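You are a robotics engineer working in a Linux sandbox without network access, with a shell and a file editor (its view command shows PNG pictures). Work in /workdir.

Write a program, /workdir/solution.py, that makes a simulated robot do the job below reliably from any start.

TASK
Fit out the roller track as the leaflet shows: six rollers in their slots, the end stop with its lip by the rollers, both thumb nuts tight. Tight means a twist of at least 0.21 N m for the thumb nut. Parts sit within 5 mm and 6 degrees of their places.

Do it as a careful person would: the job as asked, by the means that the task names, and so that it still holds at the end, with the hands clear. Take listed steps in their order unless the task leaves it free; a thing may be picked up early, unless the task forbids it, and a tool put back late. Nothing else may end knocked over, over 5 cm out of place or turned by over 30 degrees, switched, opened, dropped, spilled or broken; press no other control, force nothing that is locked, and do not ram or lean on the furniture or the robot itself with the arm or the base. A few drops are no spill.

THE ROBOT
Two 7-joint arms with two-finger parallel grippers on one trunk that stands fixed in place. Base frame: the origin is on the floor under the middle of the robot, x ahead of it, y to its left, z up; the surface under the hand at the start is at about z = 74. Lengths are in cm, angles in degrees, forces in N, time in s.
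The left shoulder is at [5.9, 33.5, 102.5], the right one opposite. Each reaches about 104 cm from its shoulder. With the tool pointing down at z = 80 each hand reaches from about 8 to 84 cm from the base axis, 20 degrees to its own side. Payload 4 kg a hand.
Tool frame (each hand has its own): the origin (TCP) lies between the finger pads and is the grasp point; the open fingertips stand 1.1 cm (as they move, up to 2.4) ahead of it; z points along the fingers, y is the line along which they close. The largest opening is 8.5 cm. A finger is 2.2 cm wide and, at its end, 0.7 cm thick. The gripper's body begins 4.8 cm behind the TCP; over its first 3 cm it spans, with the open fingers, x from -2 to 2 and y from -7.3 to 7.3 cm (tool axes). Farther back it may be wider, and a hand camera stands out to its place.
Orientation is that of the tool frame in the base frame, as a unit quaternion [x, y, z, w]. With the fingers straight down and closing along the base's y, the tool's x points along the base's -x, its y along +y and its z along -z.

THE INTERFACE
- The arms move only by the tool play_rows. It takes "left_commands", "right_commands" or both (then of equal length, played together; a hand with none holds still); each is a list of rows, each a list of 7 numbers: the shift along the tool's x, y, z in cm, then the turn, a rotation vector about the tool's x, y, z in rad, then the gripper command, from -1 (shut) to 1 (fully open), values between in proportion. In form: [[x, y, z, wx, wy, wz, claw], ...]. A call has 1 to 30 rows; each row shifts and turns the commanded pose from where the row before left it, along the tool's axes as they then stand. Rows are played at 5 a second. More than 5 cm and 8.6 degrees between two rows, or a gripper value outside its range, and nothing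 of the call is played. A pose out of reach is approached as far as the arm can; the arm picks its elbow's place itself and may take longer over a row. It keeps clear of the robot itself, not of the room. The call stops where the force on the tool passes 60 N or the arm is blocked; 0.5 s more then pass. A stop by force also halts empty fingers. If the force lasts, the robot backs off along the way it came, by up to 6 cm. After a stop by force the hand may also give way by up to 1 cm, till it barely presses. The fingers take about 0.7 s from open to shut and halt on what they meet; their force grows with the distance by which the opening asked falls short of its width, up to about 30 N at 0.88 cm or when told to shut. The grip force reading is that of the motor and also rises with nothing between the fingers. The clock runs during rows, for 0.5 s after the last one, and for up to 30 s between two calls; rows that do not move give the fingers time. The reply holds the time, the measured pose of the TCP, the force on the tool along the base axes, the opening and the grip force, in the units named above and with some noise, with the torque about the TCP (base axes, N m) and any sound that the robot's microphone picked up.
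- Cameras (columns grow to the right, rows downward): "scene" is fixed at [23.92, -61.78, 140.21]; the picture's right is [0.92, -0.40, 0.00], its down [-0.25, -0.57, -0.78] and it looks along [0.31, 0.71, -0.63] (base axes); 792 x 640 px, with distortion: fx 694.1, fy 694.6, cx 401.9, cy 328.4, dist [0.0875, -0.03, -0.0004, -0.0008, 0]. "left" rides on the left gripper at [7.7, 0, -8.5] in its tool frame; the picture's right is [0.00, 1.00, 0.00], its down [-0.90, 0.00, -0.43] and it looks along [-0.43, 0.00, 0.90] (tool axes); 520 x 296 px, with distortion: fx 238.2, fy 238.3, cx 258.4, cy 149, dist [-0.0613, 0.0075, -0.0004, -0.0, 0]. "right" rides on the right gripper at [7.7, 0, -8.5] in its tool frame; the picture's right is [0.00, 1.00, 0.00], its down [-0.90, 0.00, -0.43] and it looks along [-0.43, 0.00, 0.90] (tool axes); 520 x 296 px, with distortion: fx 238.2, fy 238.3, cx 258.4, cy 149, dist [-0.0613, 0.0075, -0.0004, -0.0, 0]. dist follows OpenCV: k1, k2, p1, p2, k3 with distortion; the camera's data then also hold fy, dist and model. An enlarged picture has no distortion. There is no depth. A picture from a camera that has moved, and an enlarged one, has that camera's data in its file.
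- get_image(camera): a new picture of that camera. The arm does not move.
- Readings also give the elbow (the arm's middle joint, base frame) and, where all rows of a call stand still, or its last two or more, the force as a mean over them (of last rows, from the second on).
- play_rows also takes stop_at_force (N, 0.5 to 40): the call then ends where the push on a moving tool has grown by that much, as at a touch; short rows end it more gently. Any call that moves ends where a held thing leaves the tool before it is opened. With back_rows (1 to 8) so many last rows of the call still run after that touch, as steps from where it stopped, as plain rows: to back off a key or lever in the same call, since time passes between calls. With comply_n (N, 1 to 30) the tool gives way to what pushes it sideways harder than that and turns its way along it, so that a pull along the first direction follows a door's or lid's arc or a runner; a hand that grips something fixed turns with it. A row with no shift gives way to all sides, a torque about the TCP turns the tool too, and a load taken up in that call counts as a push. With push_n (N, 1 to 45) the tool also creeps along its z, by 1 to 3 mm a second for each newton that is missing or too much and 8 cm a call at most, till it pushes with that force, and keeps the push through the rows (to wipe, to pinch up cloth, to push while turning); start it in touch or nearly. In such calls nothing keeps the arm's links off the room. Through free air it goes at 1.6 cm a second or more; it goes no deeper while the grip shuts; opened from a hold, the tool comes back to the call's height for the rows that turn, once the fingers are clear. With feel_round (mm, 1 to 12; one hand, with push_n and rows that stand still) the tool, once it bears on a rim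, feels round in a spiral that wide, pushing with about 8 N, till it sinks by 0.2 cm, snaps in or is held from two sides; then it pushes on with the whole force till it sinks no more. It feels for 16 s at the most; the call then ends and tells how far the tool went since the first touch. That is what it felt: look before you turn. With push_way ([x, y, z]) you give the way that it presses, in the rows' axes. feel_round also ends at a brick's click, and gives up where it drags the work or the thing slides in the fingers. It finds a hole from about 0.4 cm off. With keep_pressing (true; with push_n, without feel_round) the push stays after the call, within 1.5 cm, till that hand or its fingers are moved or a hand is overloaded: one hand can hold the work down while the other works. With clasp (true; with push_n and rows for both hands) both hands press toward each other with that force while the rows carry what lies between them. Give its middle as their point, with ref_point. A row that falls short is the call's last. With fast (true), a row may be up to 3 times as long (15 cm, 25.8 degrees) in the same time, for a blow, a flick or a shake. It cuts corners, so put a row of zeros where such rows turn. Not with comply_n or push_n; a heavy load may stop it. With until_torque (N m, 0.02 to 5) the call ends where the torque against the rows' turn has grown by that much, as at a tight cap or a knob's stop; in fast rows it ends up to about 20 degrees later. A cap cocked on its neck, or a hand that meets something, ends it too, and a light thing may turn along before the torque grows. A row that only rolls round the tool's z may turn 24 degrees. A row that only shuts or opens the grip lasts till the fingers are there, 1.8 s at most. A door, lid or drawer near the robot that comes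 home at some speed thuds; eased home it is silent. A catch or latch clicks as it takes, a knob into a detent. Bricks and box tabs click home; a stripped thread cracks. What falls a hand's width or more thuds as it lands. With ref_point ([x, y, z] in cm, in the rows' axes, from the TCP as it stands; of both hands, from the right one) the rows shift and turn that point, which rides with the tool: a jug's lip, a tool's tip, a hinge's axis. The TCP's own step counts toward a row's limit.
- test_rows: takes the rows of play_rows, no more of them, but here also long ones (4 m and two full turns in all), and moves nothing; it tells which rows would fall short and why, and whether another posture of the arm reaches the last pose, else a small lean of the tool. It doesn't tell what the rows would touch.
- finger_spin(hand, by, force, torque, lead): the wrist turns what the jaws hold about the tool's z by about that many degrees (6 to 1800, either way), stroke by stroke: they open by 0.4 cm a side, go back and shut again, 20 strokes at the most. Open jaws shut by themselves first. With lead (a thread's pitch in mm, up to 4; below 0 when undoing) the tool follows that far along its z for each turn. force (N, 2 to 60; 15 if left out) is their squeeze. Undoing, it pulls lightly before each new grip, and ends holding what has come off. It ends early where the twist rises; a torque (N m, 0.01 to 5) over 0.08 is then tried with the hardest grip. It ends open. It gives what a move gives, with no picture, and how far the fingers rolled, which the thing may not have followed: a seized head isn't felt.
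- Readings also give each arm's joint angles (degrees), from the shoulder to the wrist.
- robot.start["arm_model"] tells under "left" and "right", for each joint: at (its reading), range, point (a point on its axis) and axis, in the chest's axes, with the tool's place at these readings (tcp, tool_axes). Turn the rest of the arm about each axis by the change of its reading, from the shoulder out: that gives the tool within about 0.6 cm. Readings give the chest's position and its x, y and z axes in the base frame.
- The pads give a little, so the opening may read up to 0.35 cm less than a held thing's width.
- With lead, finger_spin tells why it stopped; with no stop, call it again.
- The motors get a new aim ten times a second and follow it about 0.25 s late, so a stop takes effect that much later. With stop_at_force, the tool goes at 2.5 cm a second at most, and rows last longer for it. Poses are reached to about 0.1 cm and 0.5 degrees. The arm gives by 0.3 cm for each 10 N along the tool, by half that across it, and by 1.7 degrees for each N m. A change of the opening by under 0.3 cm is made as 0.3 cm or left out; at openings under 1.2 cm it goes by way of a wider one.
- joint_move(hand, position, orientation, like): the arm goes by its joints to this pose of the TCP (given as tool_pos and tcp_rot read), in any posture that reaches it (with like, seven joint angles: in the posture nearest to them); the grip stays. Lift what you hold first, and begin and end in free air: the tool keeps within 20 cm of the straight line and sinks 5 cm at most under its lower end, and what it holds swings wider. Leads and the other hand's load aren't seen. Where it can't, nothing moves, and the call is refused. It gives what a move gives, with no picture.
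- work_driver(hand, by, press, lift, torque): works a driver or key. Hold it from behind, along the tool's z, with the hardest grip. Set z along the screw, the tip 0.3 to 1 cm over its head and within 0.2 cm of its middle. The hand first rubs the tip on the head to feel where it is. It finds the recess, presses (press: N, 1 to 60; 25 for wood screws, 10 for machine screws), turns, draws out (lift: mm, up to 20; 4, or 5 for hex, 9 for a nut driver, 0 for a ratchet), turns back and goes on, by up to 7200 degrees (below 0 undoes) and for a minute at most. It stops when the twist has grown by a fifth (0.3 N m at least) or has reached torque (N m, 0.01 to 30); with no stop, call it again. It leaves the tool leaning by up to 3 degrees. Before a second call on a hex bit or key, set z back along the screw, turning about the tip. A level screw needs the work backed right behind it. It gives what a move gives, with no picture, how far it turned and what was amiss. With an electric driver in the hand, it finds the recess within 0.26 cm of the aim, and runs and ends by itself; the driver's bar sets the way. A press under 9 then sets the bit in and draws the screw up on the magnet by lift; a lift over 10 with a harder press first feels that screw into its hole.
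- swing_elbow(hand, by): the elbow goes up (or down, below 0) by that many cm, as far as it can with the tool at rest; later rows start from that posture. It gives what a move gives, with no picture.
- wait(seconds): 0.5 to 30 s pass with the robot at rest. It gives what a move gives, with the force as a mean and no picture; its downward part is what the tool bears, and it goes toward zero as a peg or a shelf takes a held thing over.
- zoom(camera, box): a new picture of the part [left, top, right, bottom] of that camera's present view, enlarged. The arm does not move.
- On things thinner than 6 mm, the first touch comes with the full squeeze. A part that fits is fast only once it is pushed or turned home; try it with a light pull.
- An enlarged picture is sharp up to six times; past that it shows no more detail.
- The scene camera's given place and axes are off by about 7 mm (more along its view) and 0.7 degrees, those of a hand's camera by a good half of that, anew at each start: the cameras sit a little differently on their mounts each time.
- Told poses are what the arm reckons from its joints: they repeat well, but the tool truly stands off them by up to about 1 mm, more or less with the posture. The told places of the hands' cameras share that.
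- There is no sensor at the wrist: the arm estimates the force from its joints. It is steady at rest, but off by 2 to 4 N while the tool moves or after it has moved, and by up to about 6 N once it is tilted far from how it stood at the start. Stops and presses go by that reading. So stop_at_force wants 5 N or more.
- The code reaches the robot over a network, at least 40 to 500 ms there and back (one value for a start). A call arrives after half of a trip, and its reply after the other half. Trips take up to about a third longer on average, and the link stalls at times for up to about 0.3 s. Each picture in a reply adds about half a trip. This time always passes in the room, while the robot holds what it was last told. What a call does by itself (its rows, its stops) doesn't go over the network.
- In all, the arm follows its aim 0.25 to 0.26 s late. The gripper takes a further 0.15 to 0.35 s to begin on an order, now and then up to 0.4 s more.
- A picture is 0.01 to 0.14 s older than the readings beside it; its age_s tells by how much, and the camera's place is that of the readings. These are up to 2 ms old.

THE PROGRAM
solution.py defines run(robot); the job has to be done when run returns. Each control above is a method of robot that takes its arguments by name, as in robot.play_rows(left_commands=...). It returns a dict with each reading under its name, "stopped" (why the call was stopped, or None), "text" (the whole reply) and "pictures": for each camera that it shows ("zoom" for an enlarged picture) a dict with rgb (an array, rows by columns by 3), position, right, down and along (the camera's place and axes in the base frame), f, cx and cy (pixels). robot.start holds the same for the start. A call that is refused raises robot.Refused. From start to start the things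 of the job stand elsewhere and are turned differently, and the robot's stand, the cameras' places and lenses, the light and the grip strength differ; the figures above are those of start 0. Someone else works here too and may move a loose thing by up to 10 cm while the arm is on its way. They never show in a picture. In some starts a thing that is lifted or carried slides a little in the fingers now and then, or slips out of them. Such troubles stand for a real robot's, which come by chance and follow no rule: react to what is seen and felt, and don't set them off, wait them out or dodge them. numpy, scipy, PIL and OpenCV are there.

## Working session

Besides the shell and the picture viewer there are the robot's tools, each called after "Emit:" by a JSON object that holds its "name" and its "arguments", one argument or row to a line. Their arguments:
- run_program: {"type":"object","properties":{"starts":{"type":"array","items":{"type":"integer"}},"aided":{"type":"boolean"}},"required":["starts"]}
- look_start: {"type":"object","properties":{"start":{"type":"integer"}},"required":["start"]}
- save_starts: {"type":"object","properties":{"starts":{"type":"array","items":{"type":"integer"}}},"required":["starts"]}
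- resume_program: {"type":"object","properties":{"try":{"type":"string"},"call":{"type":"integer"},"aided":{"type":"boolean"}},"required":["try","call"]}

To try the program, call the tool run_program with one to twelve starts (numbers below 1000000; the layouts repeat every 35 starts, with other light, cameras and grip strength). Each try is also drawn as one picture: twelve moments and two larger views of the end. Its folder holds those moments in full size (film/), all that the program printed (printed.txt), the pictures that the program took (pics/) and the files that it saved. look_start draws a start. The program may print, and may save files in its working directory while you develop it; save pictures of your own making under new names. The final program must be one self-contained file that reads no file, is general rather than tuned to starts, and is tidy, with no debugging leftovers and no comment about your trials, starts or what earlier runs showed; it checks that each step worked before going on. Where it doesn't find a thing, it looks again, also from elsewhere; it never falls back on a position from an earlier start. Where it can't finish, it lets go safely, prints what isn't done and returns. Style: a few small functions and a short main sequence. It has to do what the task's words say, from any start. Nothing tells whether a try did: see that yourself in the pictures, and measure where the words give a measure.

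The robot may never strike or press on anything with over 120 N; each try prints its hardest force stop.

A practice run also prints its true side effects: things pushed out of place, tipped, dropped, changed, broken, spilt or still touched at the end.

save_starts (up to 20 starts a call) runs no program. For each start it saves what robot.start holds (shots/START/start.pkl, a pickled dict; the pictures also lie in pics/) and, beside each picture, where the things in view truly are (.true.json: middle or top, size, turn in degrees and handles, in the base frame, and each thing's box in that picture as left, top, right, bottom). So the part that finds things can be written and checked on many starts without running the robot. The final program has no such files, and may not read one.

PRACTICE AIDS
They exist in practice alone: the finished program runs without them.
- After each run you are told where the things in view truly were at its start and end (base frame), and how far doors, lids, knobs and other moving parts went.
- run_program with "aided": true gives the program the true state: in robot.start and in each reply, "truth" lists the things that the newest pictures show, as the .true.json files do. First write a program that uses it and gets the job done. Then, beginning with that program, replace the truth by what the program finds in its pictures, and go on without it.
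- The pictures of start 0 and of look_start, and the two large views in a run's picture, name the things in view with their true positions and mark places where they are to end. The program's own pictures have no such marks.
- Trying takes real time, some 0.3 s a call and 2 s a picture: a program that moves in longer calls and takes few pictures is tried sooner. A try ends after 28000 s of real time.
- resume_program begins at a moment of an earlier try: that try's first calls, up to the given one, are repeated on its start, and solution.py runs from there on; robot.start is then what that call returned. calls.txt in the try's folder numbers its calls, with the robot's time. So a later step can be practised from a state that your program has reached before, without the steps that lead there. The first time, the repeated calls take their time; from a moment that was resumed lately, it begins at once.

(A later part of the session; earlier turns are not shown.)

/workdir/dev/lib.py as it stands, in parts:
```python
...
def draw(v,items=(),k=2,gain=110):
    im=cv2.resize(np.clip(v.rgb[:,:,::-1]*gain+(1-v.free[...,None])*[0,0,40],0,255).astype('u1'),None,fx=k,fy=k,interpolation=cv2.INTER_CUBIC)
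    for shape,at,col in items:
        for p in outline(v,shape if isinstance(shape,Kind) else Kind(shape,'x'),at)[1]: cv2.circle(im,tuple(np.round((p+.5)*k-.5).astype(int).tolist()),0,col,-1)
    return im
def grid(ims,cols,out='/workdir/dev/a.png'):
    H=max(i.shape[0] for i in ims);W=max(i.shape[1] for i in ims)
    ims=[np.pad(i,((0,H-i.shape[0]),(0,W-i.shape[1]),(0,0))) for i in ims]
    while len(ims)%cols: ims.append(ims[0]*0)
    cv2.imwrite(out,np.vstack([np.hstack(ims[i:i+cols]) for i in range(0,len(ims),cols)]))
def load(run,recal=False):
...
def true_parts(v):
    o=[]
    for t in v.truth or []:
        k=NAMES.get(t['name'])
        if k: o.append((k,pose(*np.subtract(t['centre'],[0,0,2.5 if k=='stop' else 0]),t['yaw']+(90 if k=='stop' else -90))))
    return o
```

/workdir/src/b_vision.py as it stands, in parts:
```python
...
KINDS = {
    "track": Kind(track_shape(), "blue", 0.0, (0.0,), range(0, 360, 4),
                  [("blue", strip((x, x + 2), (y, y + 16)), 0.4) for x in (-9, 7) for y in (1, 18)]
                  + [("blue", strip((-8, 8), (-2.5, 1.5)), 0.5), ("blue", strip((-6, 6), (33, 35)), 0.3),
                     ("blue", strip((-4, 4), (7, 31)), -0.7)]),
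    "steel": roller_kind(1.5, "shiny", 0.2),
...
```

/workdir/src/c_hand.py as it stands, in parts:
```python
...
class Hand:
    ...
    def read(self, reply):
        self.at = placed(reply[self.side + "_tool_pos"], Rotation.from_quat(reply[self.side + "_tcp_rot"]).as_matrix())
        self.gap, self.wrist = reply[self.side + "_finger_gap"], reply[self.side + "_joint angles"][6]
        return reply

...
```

```bash
cd /workdir && cat src/e_job.py; cat dev/tail.py dev/lib.py dev/lg.sh dev/build.sh
```

```text
# ---------------------------------------------------------------- the job

# at: the part's place in the track's frame; clear: from this far above, it touches nothing yet
Place = namedtuple("Place", "name at clear yaws")
STEPS = [Place(name, pose(0, y, AXLE_HEIGHT), 1.7, (0, 180))
         for name in ("steel", "rubber") for y, wanted in zip(SLOT_Y, LEAFLET) if wanted == name]
STEPS += [Place("stop", pose(z=RAIL_TOP), STUD_TOP - RAIL_TOP + 0.4, (0,))]
STEPS += [Place("nut", pose(x, 0, NUT_SET_ON), 1.1, range(0, 360, 30)) for x in (STUD_X, -STUD_X)]
OUTLOOKS = [(-10, 6, 26, 15, 0), (0, 29, 24, 90, 0), (0, 5, 22, 90, 0), (3, 17, 24, 180, 25), (3, 4, 14.5, 180, 0)]
SLIPS = moves(x=(2, 0.25), z=(1.2, 0.3), pitch=(21, 3))
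NEAR_MISSES = [(0, 0), (0, 0), (0.12, 0), (-0.12, 0), (0, 0.12), (0, -0.12), (0.24, 0), (-0.24, 0)]


class Setback(Exception):
    """A move went otherwise than meant."""


class Part:
    def __init__(self, name, at):
        self.name, self.at = name, at


def shapes(parts):
    return [(KINDS[part.name].shape, part.at) for part in parts]


class Job:
    def __init__(self, robot):
        self.robot, self.hands = robot, [Hand(robot, side) for side in ("left", "right")]
        self.track, self.views, self.loose, self.fitted = None, [], [], []
        self.random, self.setbacks = np.random.default_rng(0), 0

    def go(self, hand, *goals, **options):
        if not hand.move(*map(hand.drawn_in, goals), **options):
            raise Setback("the hand was stopped on its way")

    def travel(self, hand, goal):
        """Go there over the work with the other hand at rest, and keep back from the leaflet while turning."""
        other = self.hands[hand.sense > 0]
        for mover, target in [(other, other.rest)] * int(apart(other.at, other.rest) > 3) + [(hand, goal)]:
            ends = [raised(at, max(TABLE + 14.5 - at[2, 3], 0)) for at in (mover.at, target)]
            limit = np.inf if self.track is None else self.track[0, 3] + 8
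            back = [pose(x=min(limit - at[0, 3], 0)) @ at for at in ends]
            lift = raised(mover.at, min(ends[0][2, 3] - mover.at[2, 3], 3))
            self.go(mover, lift, ends[0], *back, ends[1], target)

    def find_track(self):
        hand = self.hands[0]
        for x, y in ((53, 8), (60, -5), (45, 25), (45, -10)):
            self.travel(hand, pose(x, y, 104) @ DOWN)
            for at in detect([hand.look()], "track", [0], (62, -5), (25, 35))[:1]:
                return Part("track", at).at
        raise Setback("the track is not to be seen")

    def survey(self):
        """Look over the table with both hands and find the parts that are not yet fitted."""
        shift, views = self.random.uniform(-1, 1, 2) * min(2 * self.setbacks, 6), []
        for hand in self.hands:
            hand.grip(8.5)
            for x, y, z, yaw, lean in OUTLOOKS:
                outlook = pose(x + shift[0] - abs(shift[0]) / 2, 16 + (y + shift[1]) * hand.sense, z, yaw * hand.sense)
                self.travel(hand, self.track @ outlook @ DOWN @ pose(pitch=lean))
                views.append(hand.look())
        self.views, self.loose = [view.without(shapes(self.fitted)) for view in views], []
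        self.track = fit(self.views, KINDS["track"], self.track, FREEDOM["track"], reach=0.8)[0]
        for name, count in Counter(place.name for place in STEPS[len(self.fitted):]).items():
            for heights in (KINDS[name].heights[:1], KINDS[name].heights):
                found = detect(self.views, name, heights, apply(self.track, [2, 16, 0])[:2], (28, 56))
                if len(found) >= count:
                    break
            self.loose += [Part(name, at) for at in found[:count]]

    def relief(self, but):
        return Relief(shapes(part for part in [Part("track", self.track), *self.fitted, *self.loose] if part is not but))

    def plan(self, part, goals, leans=LEANS):
        return best_plan(self.hands, part, goals, leans, self.relief(part), self.track[0, 3] + 17,
                         lambda: self.random.uniform(0, min(self.setbacks, 3)))

    def is_bare(self, points):
        """Whether some view shows nothing but the table at these points."""
        return any(sample(view.classes["plain"] * (1 - view.classes["dark"]) * view.free, view.project(points)[None]).mean() > 0.97
                   for view in self.views)

    def plan_aside(self, part):
        """A plan to a bare spot in front of the track that both hands reach."""
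        corners, relief, spots = np.vstack(KINDS[part.name].shape), self.relief(part), []
        patch = box(*(np.arange(-half - 2.5, half + 2.6, 1.0) for half in corners.max(axis=0)[:2]), [corners[:, 2].min()])
        for x, y in product((-14.5, -17.5, -20.5), range(-12, 36, 3)):
            spot = self.track @ pose(x, y, -corners[:, 2].min(), 90)
            if (all(norm(hand.stretch(raised(spot, 6) @ DOWN)) < REACH - 1 for hand in self.hands)
                    and relief.under(apply(spot, patch)).max() < TABLE + 0.1 and self.is_bare(apply(spot, patch))):
                spots.append(spot)
        spots.sort(key=lambda spot: apart(spot, self.track))
        return self.plan(part, [spot @ pose(yaw=yaw) for spot in spots[:3] for yaw in (0, 180)])

    def next_move(self, place):
        """The plan to carry out next, and whether it ends at the place; parts in the frame go out first."""
        parts = [part for part in self.loose if part.name == place.name]
        goals = [self.track @ place.at @ pose(yaw=yaw) for yaw in place.yaws]
        plans = [self.plan(part, goals, (0,) if place.name == "nut" else LEANS) for part in parts]
        plan = min(filter(None, plans), key=lambda plan: plan.cost, default=None)
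        inside = [part for part in self.loose if place.name != "nut" and not (plan and part is plan.part)
                  and (abs(apply(inv(self.track), part.at[:3, 3])[:2] - (0, 16)) < (8, 19)).all()]
        if plan and not inside:
            return plan, True
        for part in inside or sorted(parts, key=lambda part: -part.at[0, 3]):
            if plan := self.plan_aside(part):
                return plan, False
        raise Setback("no such part is in sight and within reach")

    def pick(self, plan):
        """Grip the part, checking on the way down that it is still there."""
        hand, part, hold, views = plan.hand, plan.part, HOLDS[plan.part.name], []
        hand.grip(hold.opening)
        self.travel(hand, raised(part.at @ plan.take, 8))
        for height in (1.5, 0):
            views.append(hand.look())
            at, share = measure(views[-1:], part.name, part.at)
            if share < 0.5 or apart(at, part.at) > 1.5:
                raise Setback("the part is not where it was")
            part.at = fit(views, KINDS[part.name], at, FREEDOM[part.name], reach=0.25)[0]
            self.go(hand, raised(part.at @ plan.take, height), step=0.7, stop_at_force=10)
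        hand.grip(0)
        if abs(hand.gap - hold.width) > 0.25:
            raise Setback("the grip missed the part")

    def sight(self, plan, held):
        """From one view: the part's pose in the tool's frame, and the goal's pose as the track shows there."""
        hand, kind, hold = plan.hand, KINDS[plan.part.name], HOLDS[plan.part.name]
        if abs(hand.gap - hold.width) > 0.25:
            raise Setback("the part has slipped out")
        view, pads = hand.look(), inv(held) @ pose(z=tip_ahead(hold.width) - hold.depth)
        starts = hand.at @ held, align(view, kind, hand.at @ held, pads @ SLIPS @ inv(pads))
        fits = [fit([view], kind, start, [0.3, 0.03, 0.1, 0.2, 1, 0.2], pads, 0.3) for start in starts]
        at, share = fits[int(fits[1][1] > fits[0][1] + 0.05)]
        if share < 0.4:
            raise Setback("the part sits askew in the fingers")
        view = view.without([(kind.shape, at), *shapes(self.fitted)])
        track = fit([view], KINDS["track"], self.track, [0.1, 0.1, 0.03, 0.03, 0.03, 0.1], pose(*apply(inv(self.track), at[:3, 3])), 0.3)[0]
        return inv(hand.at) @ at, track @ inv(self.track) @ plan.goal

    def lower(self, hand, at):
        hand.move(raised(at, -0.3), step=0.3, stop_at_force=6)

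    def set_in(self, plan, clear):
        """Carry the part to its goal and lower it until it is seen to sit there."""
        hand, held = plan.hand, inv(plan.give)
        self.travel(hand, raised(plan.goal @ plan.give, clear + 2))
        held, goal = self.sight(plan, held)
        for x, y in NEAR_MISSES:
            self.go(hand, raised(goal @ inv(held), clear), step=1.0)
            held, goal = self.sight(plan, held)
            hand.settle(pose(x, y, clear) @ goal @ inv(held))
            self.lower(hand, pose(x, y) @ goal @ inv(held))
            held, goal = self.sight(plan, held)
            if sits_at(plan.part.name, hand.at @ held, goal):
                plan.part.at = hand.at @ held
                return
            hand.move(raised(hand.at, 1), step=0.5)
        raise Setback("the part does not go in")

    def tighten(self, hand):
        """Spin the nut down its stud until it takes the torque."""
        top = hand.at[2, 3]
        for _ in range(8):
            reply = hand.read(self.robot.finger_spin(hand=hand.side, by=1800, force=15, torque=0.3, lead=1.25))
            hand.claw = hand.gap / 4.25 - 1
            if "twist" in (reply["stopped"] or "") and top - hand.at[2, 3] > 0.3:
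                return
        raise Setback("the nut does not come tight")

    def release(self, plan):
        """Let go, rise, and see where the part has stayed."""
        hand, part = plan.hand, plan.part
        hand.grip(max(HOLDS[part.name].width + 0.7, hand.gap))
        self.go(hand, raised(hand.at, 3), raised(hand.at, 8), step=1.5)
        part.at, share = measure([hand.look()], part.name, part.at)
        if share < 0.45:
            raise Setback("the part has not stayed where it was put")

    def let_go(self, plan):
        """After a setback: put back what the hand still holds, and open it."""
        hand = plan.hand
        if hand.claw == -1 and hand.gap > 0.2:
            self.travel(hand, raised(plan.origin, 3))
            self.lower(hand, plan.origin)
        hand.grip(max(HOLDS[plan.part.name].opening, hand.gap))

    def fit_part(self, place):
        """Bring a part to this place; after a setback look again and try anew."""
        self.setbacks = 0
        for _ in range(12):
            plan = None
            try:
                plan, final = self.next_move(place)
                self.pick(plan)
                plan = plan._replace(origin=plan.hand.at)
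                self.set_in(plan, place.clear if final else 1.0)
                if final and place.name == "nut":
                    self.tighten(plan.hand)
                    plan.part.at = self.track @ pose(place.at[0, 3], 0, NUT_TIGHT)
                self.release(plan)
                if final:
                    self.loose.remove(plan.part)
                    self.fitted.append(plan.part)
                    return
            except Setback as why:
                print(f"{place.name}: {why}")
                self.setbacks += 1
                if plan:
                    self.let_go(plan)
                self.survey()
        raise Setback("no try worked")


def sits_at(name, at, goal):
    miss = inv(goal) @ at
    return abs(miss[2, 3]) < 0.3 and norm(miss[:2, 3]) < 0.45 and abs(miss[2, 0]) < (0.15 if name == "nut" else 0.04)


def run(robot):
    job = Job(robot)
    try:
        job.track = job.find_track()
        job.survey()
        for place in STEPS:
            job.fit_part(place)
    except Setback as why:
        print(f"Not done ({why}):", ", ".join(place.name for place in STEPS[len(job.fitted):]))
    job.travel(job.hands[0], job.hands[0].rest)

# ---- development logging
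import pickle as _pk, time as _tm, traceback as _tb, sys as _sys
_NAMES={'steel roller':'steel','rubber roller':'rubber','end stop':'stop','thumb nut':'nut'}
def ypr(T): return np.r_[T[:3, 3], Rotation.from_matrix(T[:3, :3]).as_euler('ZYX', degrees=True)]
class _Log:
    def __init__(s, robot):
        s.r, s.start, s.Refused, s.calls, s.n = robot, robot.start, robot.Refused, [], 0
        s.truth = robot.start.get('truth'); s.state = robot.start
        s.f = open('log.txt', 'w'); s.pics = []
    def say(s, *a):
        with np.printoptions(precision=2, suppress=True, linewidth=250): print(f'[{s.n}]', *a, file=s.f, flush=True)
    def err(s, name, at):
        c = [t for t in s.truth or [] if _NAMES.get(t['name']) == name]
        if not c: return ''
        mid = apply(at, [0, 0, 2.5 if name == 'stop' else 0])
        t = min(c, key=lambda t: norm(mid - t['centre']))
        dy = (ypr(at)[3] - t['yaw'] - 90 + 90) % 180 - 90 if name != 'nut' else 0
        return f"ERR {np.round(mid - t['centre'], 2)} {dy:.1f} true {t['centre']} tilt {t['tilt']}"
    def __getattr__(s, name):
        def call(**kw):
            s.n += 1
            r = getattr(s.r, name)(**kw)
            if 'clock' in r:
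                s.state = r
                side = kw.get('hand') or ('left' if 'left_commands' in kw else 'right')
                at = placed(r[side+'_tool_pos'], Rotation.from_quat(r[side+'_tcp_rot']).as_matrix())
                extra = {k: v for k, v in r.items() if not k.startswith(('left', 'right', 'chest', 'text', 'clock', 'truth', 'pictures')) and v}
                s.say('  >', name[:6], side[0], len(kw.get(side+'_commands', [])), {k: v for k, v in kw.items() if 'commands' not in k and k != 'hand'} or '', f"t={r['clock']}", unpack(at), 'gap', r[side+'_finger_gap'], 'F', r[side+'_force'], 'Tz', r[side+'_ft_torque'][2], 'q7', r[side+'_joint angles'][6], extra or '')
            if r.get('pictures'):
                s.truth = r.get('truth')
                s.pics.append(dict(n=s.n, camera=kw.get('camera'), picture=list(r['pictures'].values())[0], truth=s.truth, state={k: v for k, v in s.state.items() if k not in ('pictures', 'truth', 'text', 'arm_model')}))
            return r
        return call
def _wrap(owner, name, after):
    old = getattr(owner, name)
    def new(*a, **k):
        try: r = old(*a, **k)
        except Setback as why:
            if name != 'go': LOG.say('SETBACK in', name, why)
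            raise
        after(r, *a, **k); return r
    setattr(owner, name, new)
_jobs = []; _depth = [0]; _fits = []
_wrap(Job, '__init__', lambda r, j, robot: _jobs.append(j))
_wrap(Job, 'survey', lambda r, j: (LOG.say('survey track', ypr(j.track), 'mounts', *[ypr(h.mount)[:4] for h in j.hands], 'cpu', round(_tm.process_time())), LOG.say('   loose', *[f'{p.name} {ypr(p.at)[:4].round(1)}' for p in j.loose])))
_wrap(Job, 'next_move', lambda r, j, place: LOG.say('PLAN', r[0].part.name, r[0].hand.side, 'final' if r[1] else 'aside', f'cost {r[0].cost:.1f} take', unpack(r[0].part.at @ r[0].take).round(0), 'give', unpack(r[0].goal @ r[0].give).round(0)))
_wrap(Job, 'sight', lambda r, j, plan, held: LOG.say('sight', plan.part.name, 'slip', ypr(r[0] @ plan.give), 'goal', ypr(r[1])[:4] - ypr(plan.goal)[:4], 'miss', ypr(inv(r[1]) @ plan.hand.at @ r[0])[[0,1,2,4]], 'sh', np.array(_fits[-3:]), LOG.err(plan.part.name, plan.hand.at @ r[0])))
for _n in ('pick', 'set_in', 'tighten', 'release', 'let_go', 'travel'): _wrap(Job, _n, lambda *a, **k: None)
_fit, _measure, _detect = fit, measure, detect
def fit(*a, **k):
    r = _fit(*a, **k); _fits.append(r[1]); return r
def detect(*a, **k):
    _depth[0] += 1
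    try: return _detect(*a, **k)
    finally: _depth[0] -= 1
def measure(views, name, at, *a, **k):
    r = _measure(views, name, at, *a, **k)
    if not _depth[0]: LOG.say('measure', name, ypr(r[0]), f'sh {r[1]:.2f}', np.array(_fits[-2:]), LOG.err(name, r[0]))
    return r
_run = run
def run(robot):
    global LOG
    LOG = _Log(robot)
    try:
        _run(LOG)
    except Exception:
        LOG.say(_tb.format_exc()); print(_tb.format_exc()[-600:])
    finally:
        LOG.say('END cpu', round(_tm.process_time()))
        for p in LOG.pics:
            p['picture'] = dict(p['picture']); p['picture']['rgb'] = cv2.imencode('.png', p['picture']['rgb'])[1]
        j = _jobs[0]
        _pk.dump(dict(pics=LOG.pics, hands={h.side: (h.mount, h.white, j.track) for h in j.hands}), open('log.pkl', 'wb'))
import pickle,json,time,sys
import glob
exec(''.join(open(f).read() for f in sorted(glob.glob('/workdir/src/[a-e]_*.py'))))
np.set_printoptions(precision=2,suppress=True,linewidth=200)
class FH:
    def __init__(s,at,gap=8.5): s.at=at;s.gap=gap;s.white=None;s.mount=np.eye(4);s.calibrated=False
def start_views(s):
    d=pickle.load(open(f'/workdir/shots/{s}/start.pkl','rb'))
    return [View(FH(placed(d[h+'_tool_pos'],Rotation.from_quat(d[h+'_tcp_rot']).as_matrix())),d['pictures'][h]) for h in('left','right')]
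def truth(s):
    T={}
    for c in ['scene','left','right']:
        for t in json.load(open(f'/workdir/shots/{s}/pics/000_{c}.true.json'))['things']: T[(t['name'],tuple(t['centre']))]=t
    return list(T.values())
def ypr(T): return np.r_[T[:3,3],Rotation.from_matrix(T[:3,:3]).as_euler('ZYX',degrees=True)]
def draw(v,items=(),k=2,gain=110):
    im=cv2.resize(np.clip(v.rgb[:,:,::-1]*gain+(1-v.free[...,None])*[0,0,40],0,255).astype('u1'),None,fx=k,fy=k,interpolation=cv2.INTER_CUBIC)
    for shape,at,col in items:
        for p in outline(v,shape if isinstance(shape,Kind) else Kind(shape,'x'),at)[1]: cv2.circle(im,tuple(np.round((p+.5)*k-.5).astype(int).tolist()),0,col,-1)
    return im
def grid(ims,cols,out='/workdir/dev/a.png'):
    H=max(i.shape[0] for i in ims);W=max(i.shape[1] for i in ims)
    ims=[np.pad(i,((0,H-i.shape[0]),(0,W-i.shape[1]),(0,0))) for i in ims]
    while len(ims)%cols: ims.append(ims[0]*0)
    cv2.imwrite(out,np.vstack([np.hstack(ims[i:i+cols]) for i in range(0,len(ims),cols)]))
def load(run,recal=False):
    cal={}
    import glob
    d=pickle.load(open(glob.glob(f'/workdir/runs/{run}*/log.pkl')[0],'rb'));out={}
    for p in d['pics']:
        c=p['camera'];pic=dict(p['picture']);pic['rgb']=cv2.imdecode(pic['rgb'],1)
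        if c=='scene': continue
        st=p['state'];h=FH(placed(st[c+'_tool_pos'],Rotation.from_quat(st[c+'_tcp_rot']).as_matrix()),st[c+'_finger_gap'])
        h.mount,h.white,h.track=d['hands'][c];h.calibrated=True;h.side=c
        if c not in cal and h.gap>8.4 and recal:
            h.mount=np.eye(4);cal[c]=camera_mount(View(h,pic))[0]
        if recal: h.mount=cal[c]
        v=View(h,pic).without([(finger_shape(h.gap),h.at)]);v.truth=p['truth'];v.n=p['n'];v.zoom='dist' not in pic;out[p['n']]=v
    return out
NAMES={'steel roller':'steel','rubber roller':'rubber','end stop':'stop','thumb nut':'nut'}
def true_parts(v):
    o=[]
    for t in v.truth or []:
        k=NAMES.get(t['name'])
        if k: o.append((k,pose(*np.subtract(t['centre'],[0,0,2.5 if k=='stop' else 0]),t['yaw']+(90 if k=='stop' else -90))))
    return o
#!/bin/bash
# lg.sh run [from [to]] : compact log without moves ; MOV=1 shows moves
f=$(ls -d /workdir/runs/$1*/log.txt | head -1)
awk -v a=${2:-0} -v b=${3:-99999} -v m=${MOV:-0} '{n=substr($1,2)+0} n>=a && n<=b && (m || $2!=">" || /stopped|finger/)' $f | sed -E "s/ +/ /g; s/\[ /[/g; s/ \]/]/g; s/stopped in row/row/; s/the force on the tool changed by as much as/F/; s/'stop_at_force'/saf/; s/-0\. /0 /g; s/([ [-])0\./\1./g" | cut -c1-${W:-210}
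#!/bin/bash
# build.sh [extra files]: all of src + extra -> solution.py   (dev/tail.py = logging)
cd /workdir; cat src/[a-e]_*.py "$@" > solution.py; python3 -m py_compile solution.py
```

```bash
cd /workdir && ls runs/008_start45 runs/008_start70; W=170 dev/lg.sh 008_start45 | grep -E "PLAN|SETBACK|survey|END" | head -70
```

```text
runs/008_start45:
calls.txt
film
film.png
log.pkl
log.txt
pics
printed.txt
solution.py

runs/008_start70:
calls.txt
film
film.png
log.pkl
log.txt
pics
printed.txt
solution.py
[26] survey track [59.93 -8.79 74.09 .01 .01 -.02] mounts [.32 .17 -.72 .34] [.03 -.15 .5 .04] cpu 61
[26] PLAN stop left aside cost 13.8 take [64. 14. 78. 107. . -.] give [47. -6. 79. 90. 0 .]
[47] PLAN nut right aside cost 12.7 take [64. -1. 77. -180. . -.] give [39. -6. 77. -90. 0 .]
[56] SETBACK in travel the hand was stopped on its way
[56] SETBACK in set_in the hand was stopped on its way
[81] survey track [59.94 -8.83 74.16 -.03 .04 -.07] mounts [.32 .15 -.77 .35] [.03 -.17 .51 .07] cpu 111
[81] PLAN nut left aside cost 11.6 take [56. 11. 77. -180. . .] give [45. 9. 77. 90. 0 .]
[87] SETBACK in pick the part is not where it was
[111] survey track [59.97 -8.79 74.13 .02 .08 -.17] mounts [.31 .15 -.78 .3] [.03 -.17 .51 .05] cpu 155
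[111] PLAN nut left aside cost 13.0 take [56. 11. 77. -180. . .] give [45. 9. 77. 90. 0 .]
[117] SETBACK in pick the part is not where it was
[141] survey track [59.95 -8.83 74.13 .02 .08 -.17] mounts [.31 .15 -.78 .31] [.03 -.17 .51 .07] cpu 204
[141] PLAN nut left aside cost 12.7 take [56. 11. 77. -180. . -.] give [39. -3. 77. 90. 0 .]
[147] SETBACK in pick the part is not where it was
[171] survey track [59.95 -8.84 74.16 .01 .07 -.16] mounts [.31 .15 -.78 .31] [.02 -.17 .52 .1] cpu 253
[171] PLAN nut left aside cost 12.2 take [56. 11. 77. 180. . -8.] give [45. 9. 77. 90. -8. .]
[177] SETBACK in pick the part is not where it was
[201] survey track [59.95 -8.83 74.14 .01 .26 -.15] mounts [.3 .15 -.78 .26] [.02 -.17 .52 .11] cpu 295
[201] PLAN nut left aside cost 14.0 take [56. 11. 77. -180. 0 8.] give [39. -3. 77. 90. 8. .]
[207] SETBACK in pick the part is not where it was
[231] survey track [59.97 -8.81 74.23 .01 .11 -.28] mounts [.3 .15 -.78 .26] [.02 -.17 .52 .11] cpu 342
[231] PLAN nut right aside cost 14.3 take [56. 11. 77. 180. 0 -8.] give [39. -18. 77. -90. 8. .]
[236] SETBACK in pick the part is not where it was
[261] survey track [59.98 -8.85 74.17 .04 .12 -.23] mounts [.3 .15 -.78 .26] [.02 -.17 .52 .11] cpu 388
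[261] PLAN nut right aside cost 13.9 take [56. 11. 77. 180. 0 -.] give [42. -21. 77. -90. 0 .]
[266] SETBACK in pick the part is not where it was
[291] survey track [59.95 -8.81 74.19 .02 .17 -.23] mounts [.3 .15 -.78 .26] [.02 -.17 .52 .12] cpu 442
[291] PLAN nut right aside cost 13.5 take [56. 11. 77. 180. . -.] give [39. -18. 77. -90. 0 .]
[296] SETBACK in pick the part is not where it was
[321] survey track [59.96 -8.84 74.22 . .17 -.19] mounts [.3 .15 -.78 .29] [.02 -.17 .52 .12] cpu 487
[321] PLAN nut right aside cost 13.6 take [56. 11. 77. 180. 0 -8.] give [39. -18. 77. -90. 8. .]
[326] SETBACK in pick the part is not where it was
[351] survey track [59.94 -8.81 74.2 -.04 .18 -.2] mounts [.3 .15 -.78 .29] [.02 -.17 .52 .12] cpu 532
[351] PLAN nut left aside cost 12.3 take [56. 11. 77. 180. . -8.] give [45. 9. 77. 90. -8. .]
[357] SETBACK in pick the part is not where it was
[381] survey track [59.97 -8.85 74.16 .06 .19 -.18] mounts [.3 .15 -.78 .29] [.02 -.17 .52 .12] cpu 579
[383] END cpu 579
```

```bash
cd /workdir && W=200 dev/lg.sh 008_start70 353 457
```

```text
[353] survey track [59.96 -8.89 74.2 .11 .08 -.05] mounts [-.05 -.09 .45 -.01] [.2 .12 .36 -.06] cpu 230
[353] loose rubber [54.8 -16.7 76.8 3.7] stop [75.1 16.9 73.9 102.5] nut [45.7 -3. 74.8 .] nut [71.9 -16.3 74.8 .]
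[353] PLAN rubber right final cost 13.0 take [54. -17. 78. -176. 1. -16.] give [60. -2. 80. -180. 0 -16.]
[356] measure rubber [54.47 -17.05 75.7 3.38 2.05 -.01] sh .86 [.86 .85] ERR [-.23 -.05 -.6] .4 true [54.7, -17.0, 76.3] tilt 90
[358] measure rubber [54.76 -17.01 75.93 3.38 .72 -.] sh .78 [.78 .78] ERR [.06 -.01 -.37] .4 true [54.7, -17.0, 76.3] tilt 90
[362] sight rubber slip [.71 .01 1. .1 -21.98 -.07] goal [.06 .05 -.24 .06] miss [.28 . 3.16 21.54] sh [.4 .88 .68] ERR [-.09 .06 -.49] 4.0 true [60.4, -2.1, 81.6] tilt 115
[364] sight rubber slip [.8 .02 .98 -.17 -23.39 .06] goal [.04 .03 -.31 .24] miss [.04 -.02 1.89 1.56] sh [.85 .86 .82] ERR [.03 .02 -.43] 1.0 true [60.0, -2.1, 80.2] tilt 93
[367] sight rubber slip [.99 .01 .96 -.27 -25.76 .11] goal [.01 .08 -.3 .21] miss [.04 .07 -.11 1.9] sh [.72 .72 .81] ERR [.1 .06 -.31] .5 true [59.9, -2.0, 78.1] tilt 91
[370] measure rubber [60.21 -2.14 79.26 .16 .29 .07] sh .76 [.75 .76] ERR [.31 -.14 1.26] .2 true [59.9, -2.0, 78.0] tilt 90
[370] PLAN stop left final cost 17.2 take [73. 17. 78. -77. . .] give [60. -7. 84. -180. 0 .]
[375] measure stop [75.03 16.62 73.99 102.58 .67 .22] sh .91 [.91 .91] ERR [-.07 -.15 -.01] -.4 true [75.1, 16.8, 76.5] tilt 0
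[377] measure stop [75.02 16.68 74. 102.35 .64 .39] sh .93 [.93 .93] ERR [-.07 -.09 .] -.6 true [75.1, 16.8, 76.5] tilt 0
[381] sight stop slip [.05 -.03 .55 .2 -.79 .] goal [-.06 .01 -.16 .03] miss [-.08 .03 3.77 .6] sh [.97 .97 .89] ERR [-.01 .06 .11] -.1 true [59.9, -8.9, 85.2] tilt 0
[383] sight stop slip [.06 -.03 .55 .18 -.86 -.] goal [-.04 . -.13 .12] miss [.01 -.01 2.13 .06] sh [.78 .79 .77] ERR [-.04 -.01 .09] -.1 true [60.0, -8.9, 83.6] tilt 1
[388] > play_r l 10 {saf: 6} t=895.2 [60.05 -7.01 85.29 -179.43 -.34 -.46] gap .41 F [2.0, .7, -2.0] Tz -.11 q7 -47.5 {'stopped': "row 6 (left hand): F was asked; the commanded pose now lies on the ro
[389] sight stop slip [.2 -.01 .61 -.1 -5.23 -.09] goal [-.01 -.01 -.2 .08] miss [-.06 .06 1.27 4.41] sh [.94 .94 .83] ERR [.02 -.01 -.04] -.4 true [60.1, -8.8, 82.8] tilt 4
[392] sight stop slip [.12 . .61 -.15 -5.24 -.1] goal [-.09 .01 -.2 .07] miss [-.25 -.12 2.37 .53] sh [.83 .83 .73] ERR [-.04 . -.03] .1 true [59.7, -9.0, 83.9] tilt 0
[398] sight stop slip [.22 -.01 .65 -.08 -6.02 -.32] goal [.01 0 -.19 .1] miss [-.06 .05 -.03 .43] sh [.85 .85 .55] ERR [.06 -.03 -.02] .1 true [59.9, -8.8, 81.5] tilt 0
[401] measure stop [59.81 -8.81 78.93 -.09 1.18 .17] sh .95 [.95 .95] ERR [-.04 -.01 -.07] -.1 true [59.9, -8.8, 81.5] tilt 0
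[401] PLAN nut right final cost 13.0 take [46. -3. 77. -150. . -.] give [68. -9. 83. -150. 0 .]
[405] measure nut [45.52 -2.97 74.74 . 0 -.] sh 1.00 [1. 1.] ERR [-.08 .03 -.06] .0 true [45.6, -3.0, 74.8] tilt 0
[407] measure nut [45.56 -3. 74.7 0 0 -.] sh .59 [.59 .59] ERR [-.04 0 -.1] .0 true [45.6, -3.0, 74.8] tilt 0
[411] sight nut slip [.01 .01 .02 -.01 -.36 .02] goal [.01 0 -.19 -.03] miss [-.03 .1 3.24 .27] sh [.89 .77 .85] ERR [-.14 -.07 -.16] .0 true [67.7, -8.7, 84.3] tilt 1
[413] sight nut slip [.07 .03 .02 -.01 -.81 .01] goal [.03 -.01 -.25 -.03] miss [.02 -.07 1.16 .3] sh [.89 .86 .86] ERR [-.08 -.05 -.2] .0 true [67.7, -8.9, 82.2] tilt 1
[418] > play_r r 6 {saf: 6} t=945.8 [67.46 -8.83 82.94 -150.09 .29 -.63] gap 2.96 F [-1.6, -1.0, 2.0] Tz .12 q7 -7.7 {'stopped': "row 6 (right hand): F was asked; the commanded pose now lies on the ro
[419] sight nut slip [.05 0 .04 . -1.11 .01] goal [.03 .03 -.25 -.02] miss [-.11 .03 -.07 .09] sh [.75 .75 .85] ERR [-.11 -.01 -.13] .0 true [67.6, -8.8, 80.9] tilt 0
[420] > finger r 0 {'by': 1800, 'force': 15, 'torque': .3, 'lead': 1.25} t=1010.4 [67.57 -8.73 82.62 39.73 -.84 -1.04] gap 4.45 F [-1.0, -1.1, -.9] Tz .0 q7 -151.5 {'fingers rolled': 890.0, 'strokes':
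[421] > finger r 0 {'by': 1800, 'force': 15, 'torque': .3, 'lead': 1.25} t=1070.6 [67.54 -8.76 82.35 29.55 -.72 -.43] gap 4.45 F [.5, -.3, -.6] Tz .02 q7 -159.6 {'fingers rolled': 730.0, 'strokes': 5}
[422] > finger r 0 {'by': 1800, 'force': 15, 'torque': .3, 'lead': 1.25} t=1133.2 [67.65 -8.72 82.15 -164.83 -.49 -.64] gap 4.45 F [-.9, -1.0, .2] Tz -.02 q7 -8.1 {'stopped': 'the twist at the wrist r
[425] measure nut [67.62 -8.76 80.24 .11 .08 -.05] sh .74 [.74 .74] ERR [.02 .04 .04] .0 true [67.6, -8.8, 80.2] tilt 0
[425] PLAN nut right final cost 13.6 take [72. -16. 77. -120. . -.] give [52. -9. 83. -150. 0 .]
[428] measure nut [71.88 -16.23 74.75 0 . .] sh 1.00 [1. 1.] ERR [-.12 -.03 -.05] .0 true [72.0, -16.2, 74.8] tilt 0
[430] measure nut [71.97 -16.24 74.71 0 . -.] sh .76 [.76 .76] ERR [-.03 -.04 -.09] .0 true [72.0, -16.2, 74.8] tilt 0
[434] sight nut slip [-.02 . .04 .01 -.08 -.01] goal [.06 -.07 .02 -.07] miss [-.14 .03 3.01 .08] sh [.75 .6 .59] ERR [-.07 -.07 -.16] .0 true [52.4, -8.8, 84.3] tilt 1
[436] sight nut slip [-.04 0 .05 .01 .01 -.03] goal [.05 -.04 . -.13] miss [.01 -.05 1.13 .02] sh [.67 .6 .62] ERR [-.1 .01 -.16] .0 true [52.5, -9.0, 82.4] tilt 1
[441] > play_r r 6 {saf: 6} t=1164.0 [52.49 -8.95 83.66 -149.98 -.42 .24] gap 2.92 F [-1.9, -1.8, 1.3] Tz .02 q7 -1.0 {'stopped': "row 5 (right hand): F was asked; the commanded pose now lies on the r
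[442] sight nut slip [-.02 0 .03 .02 .25 -.04] goal [.11 -.04 .01 -.14] miss [. -.03 .38 -.32] sh [.61 .53 .66] ERR [-.03 -.07 -.1] .0 true [52.5, -8.9, 81.6] tilt 2
[445] sight nut slip [-.03 0 .04 .03 .47 -.05] goal [.03 -.02 .02 -.09] miss [.1 -.02 1.07 .67] sh [.64 .64 .68] ERR [-.12 .01 -.1] .0 true [52.6, -9.0, 82.3] tilt 1
[448] > play_r r 6 {saf: 6} t=1172.4 [52.45 -8.89 83.67 -149.98 -.5 .1] gap 2.92 F [-1.1, -1.2, 1.3] Tz .12 q7 -1.3 {'stopped': "row 5 (right hand): F was asked; the commanded pose now lies on the row
[449] sight nut slip [-.02 -.01 .03 .04 .59 -.07] goal [.09 .01 0 -.13] miss [-.01 -.01 .41 -.56] sh [.61 .51 .61] ERR [-.05 -.01 -.08] .0 true [52.5, -8.9, 81.6] tilt 2
[452] sight nut slip [. -.01 -.01 .06 .52 -.09] goal [.06 -.03 .01 -.11] miss [.03 .12 1.07 .24] sh [.66 .65 .68] ERR [-.09 -.04 -.02] .0 true [52.6, -8.8, 82.2] tilt 2
[457] > play_r r 6 {saf: 6} t=1183.5 [52.55 -8.85 83.64 -149.98 .18 .64] gap 2.92 F [-1.0, -.2, 1.0] Tz .13 q7 -.4 {'stopped': "row 5 (right hand): F was asked; the commanded pose now lies on the row'
```

```bash
cd /workdir && MOV=1 W=230 dev/lg.sh 008_start45 26 60 | cut -c1-230; W=200 dev/lg.sh 008_start45 81 88
```

```text
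[26] survey track [59.93 -8.79 74.09 .01 .01 -.02] mounts [.32 .17 -.72 .34] [.03 -.15 .5 .04] cpu 61
[26] loose steel [72.4 -31.1 76. 4.8] steel [56.6 47.3 76.1 1.7] steel [56.5 34.5 76.1 1.] steel [71.8 -24.8 76.1 4.4] rubber [71.4 -19. 75.9 4.5] rubber [56.8 41. 76. 1.2] stop [62.1 13.4 73.9 -72.9] nut [63.5 -.6 74.8 .] nut [70
[26] PLAN stop left aside cost 13.8 take [64. 14. 78. 107. . -.] give [47. -6. 79. 90. 0 .]
[27] > play_r l 2 t=87.9 [38.03 41.98 100.05 90.16 -.24 -.08] gap 2.79 F [-.4, 1.2, -.1] Tz .0 q7 102.3 
[28] > play_r r 20 t=92.7 [38.2 -42.1 100.13 -90. -.16 .32] gap 8.52 F [-.4, 2.2, .7] Tz -.19 q7 97.5 
[29] > play_r l 16 t=96.5 [63.71 13.87 86.17 106.99 .48 .07] gap 2.79 F [-.8, 1.2, -1.3] Tz .04 q7 45.1 
[30] measure stop [62. 13.24 73.88 -72.91 .7 .31] sh .94 [.94 .94] ERR [-.01 .01 -.12] .1 true [62.0, 13.2, 76.5] tilt 0
[31] > play_r l 11 {saf: 10} t=100.4 [63.71 13.76 79.87 106.99 .62 -.32] gap 2.79 F [2.6, -.7, -.8] Tz .22 q7 43.7 
[32] measure stop [62. 13.22 73.87 -73.02 .87 -.05] sh .91 [.91 .91] ERR [.02 -.02 -.13] -.0 true [62.0, 13.2, 76.5] tilt 0
[33] > play_r l 4 {saf: 10} t=102.4 [63.68 13.64 78.26 107.15 .94 .31] gap 2.79 F [.6, -.7, -2.3] Tz .13 q7 43.6 
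[34] > play_r l 2 t=104.0 [63.68 13.64 78.26 107.15 .87 .21] gap .39 F [.7, -.5, -2.3] Tz .15 q7 43.5 
[35] > play_r l 15 t=107.7 [47.25 -5.76 81.65 89.84 -.08 .24] gap .39 F [-.2, .5, -2.7] Tz .18 q7 33.7 
[36] sight stop slip [.01 .02 -.14 .06 -.08 .17] goal [.04 .18 -.08 -.44] miss [.15 -.04 3.34 -.14] sh [1. 1. .72] ERR [.02 .04 -.05] -.2 true [45.4, -5.8, 79.9] tilt 1
[37] > play_r l 4 t=109.7 [47.31 -5.64 79.27 89.84 . .32] gap .39 F [.8, .2, -1.3] Tz .02 q7 33.3 
[38] sight stop slip [.05 .01 -.15 .12 -.31 .26] goal [.13 .14 -.27 -.96] miss [.01 -.05 1.15 .37] sh [.99 .99 .69] ERR [0 -.07 -.02] -.3 true [45.5, -5.6, 77.5] tilt 1
[39] > play_r l 2 t=111.2 [47.34 -5.6 79.09 89.35 .16 -.16] gap .39 F [.4, -.4, -1.9] Tz -.01 q7 33.3 
[40] > play_r l 2 t=112.3 [47.35 -5.58 79.16 88.87 -.49 .] gap .39 F [.7, .3, -2.9] Tz .02 q7 34.1 
[41] > play_r l 2 t=113.3 [47.35 -5.67 79.1 89.35 -.49 .] gap .39 F [.8, .6, -2.5] Tz .05 q7 33.7 
[42] > play_r l 2 t=114.4 [47.33 -5.59 79.19 89.35 -.49 .] gap .39 F [1.0, .0, -2.2] Tz .04 q7 33.7 
[43] > play_r l 6 {saf: 6} t=116.2 [47.36 -5.62 78.25 89.03 0 -.16] gap .39 F [-.2, -.3, .2] Tz .01 q7 33.7 {'stopped': "row 6 (left hand): F was asked; the commanded pose now lies on the row's line, as far along as the tool got",
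[44] sight stop slip [.09 . -.12 .27 -1.34 -.16] goal [.11 .13 -.26 -.67] miss [-.09 .02 .09 1.29] sh [1. 1. .72] ERR [-.04 -.02 -.07] -.2 true [45.6, -5.6, 76.5] tilt 0
[45] > play_r l 2 t=117.9 [47.35 -5.61 78.25 89.03 0 -.16] gap 1.08 F [-.2, -.4, -.3] Tz -.02 q7 33.7 
[46] > play_r l 8 t=120.2 [47.31 -5.62 86.27 89.03 0 -.16] gap 1.08 F [.1, .2, -2.0] Tz .11 q7 35.5 
[47] measure stop [45.55 -5.51 73.88 -91.19 1.26 .38] sh .97 [.97 .97] ERR [-.07 .04 -.12] -.2 true [45.6, -5.6, 76.5] tilt 0
[47] PLAN nut right aside cost 12.7 take [64. -1. 77. -180. . -.] give [39. -6. 77. -90. 0 .]
[48] > play_r r 2 t=122.4 [38.19 -42.01 100.14 -90. -.16 .32] gap 4.53 F [-.3, 1.0, .6] Tz .0 q7 97.4 
[49] > play_r l 19 t=126.9 [38.15 41.91 100.12 89.84 -.08 .08] gap 1.08 F [2.1, .0, -1.3] Tz .17 q7 103.3 
[50] > play_r r 19 t=131.5 [63.48 -.58 84.87 -180. -.11 .] gap 4.53 F [.4, .6, .9] Tz .04 q7 -27.6 
[51] measure nut [63.28 -.51 74.76 0 . -.] sh .68 [.68 .68] ERR [-.02 .09 -.04] .0 true [63.3, -.6, 74.8] tilt 0
[52] > play_r r 11 {saf: 10} t=135.3 [63.29 -.47 78.41 -179.89 -.11 -.] gap 4.53 F [.0, 1.1, 1.0] Tz .07 q7 -27.6 
[53] measure nut [63.25 -.53 74.74 0 . .] sh .67 [.67 .67] ERR [-.05 .07 -.06] .0 true [63.3, -.6, 74.8] tilt 0
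[54] > play_r r 4 {saf: 10} t=137.1 [63.33 -.52 77.02 -179.89 -.11 -.11] gap 4.53 F [1.5, 1.9, 3.4] Tz .25 q7 -27.5 
[55] > play_r r 2 t=138.7 [63.3 -.5 76.84 -179.89 .11 .] gap 3.0 F [-.1, 1.0, .1] Tz .07 q7 -27.3 
[56] > play_r r 22 t=141.1 [56.23 -2.04 88.5 -153.29 .14 -.09] gap .0 F [.3, 1.6, .1] Tz .15 q7 -5.9 {'stopped': 'row 9 (right hand): the held thing left the tool; the commanded pose is now the measured one', 'heard': 'thud', 'sto
[56] SETBACK in travel the hand was stopped on its way
[56] SETBACK in set_in the hand was stopped on its way
[57] > play_r r 2 t=142.8 [56.22 -2.05 88.51 -153.29 .11 .03] gap 4.53 F [.2, 1.3, .1] Tz .15 q7 -6.0 
[58] > play_r l 2 t=144.9 [38.17 41.92 100.11 89.84 -.08 .08] gap 8.49 F [.8, .2, -2.1] Tz .17 q7 103.3 
[59] > play_r r 18 t=149.1 [37.94 -42.04 99.9 -90.16 .16 -.] gap 4.53 F [-.6, 1.5, 1.8] Tz .03 q7 102.7 
[60] > play_r l 16 t=153.0 [49.55 14.33 100.1 15.17 .13 -.1] gap 8.52 F [.8, 1.9, -1.1] Tz .23 q7 126.5 
[81] survey track [59.94 -8.83 74.16 -.03 .04 -.07] mounts [.32 .15 -.77 .35] [.03 -.17 .51 .07] cpu 111
[81] loose steel [56.7 34.4 76.4 1.2] steel [72.4 -31.2 75.9 4.8] steel [71.8 -24.8 76.1 4.5] steel [56.4 46.7 76.7 .4] rubber [56.8 40.9 76.1 1.] rubber [71.7 -18.8 76.1 3.7] stop [45.6 -5.6 73.9 -91
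[81] PLAN nut left aside cost 11.6 take [56. 11. 77. -180. . .] give [45. 9. 77. 90. 0 .]
[85] measure nut [56.05 10.53 74.67 . . .] sh .73 [.73 .73] ERR [.05 -.07 -.13] .0 true [56.0, 10.6, 74.8] tilt 180
[87] measure nut [56.29 10.76 74.41 . . .] sh .21 [.21 .21] ERR [.29 .16 -.39] .0 true [56.0, 10.6, 74.8] tilt 180
[87] SETBACK in pick the part is not where it was
```

```bash
cd /workdir && cat > dev/t20.py <<'E'
exec(open('/workdir/dev/lib.py').read())
V=load('008_start45');W=load('008_start70')
ims=[]
for vs,ns in((V,(51,53,85,87)),(W,(407,430,434,442))):
  for n in ns:
    if n not in vs: print(n,'missing',[k for k in vs if abs(k-n)<6]);continue
    v=vs[n]
    im=draw(v,[(KINDS[k],at,(0,255,0)) for k,at in true_parts(v) if k=='nut'],3)
    ims.append(im[250:750,450:1100])
grid(ims,3)
E
python3 dev/t20.py
```

```text
(no output)
```

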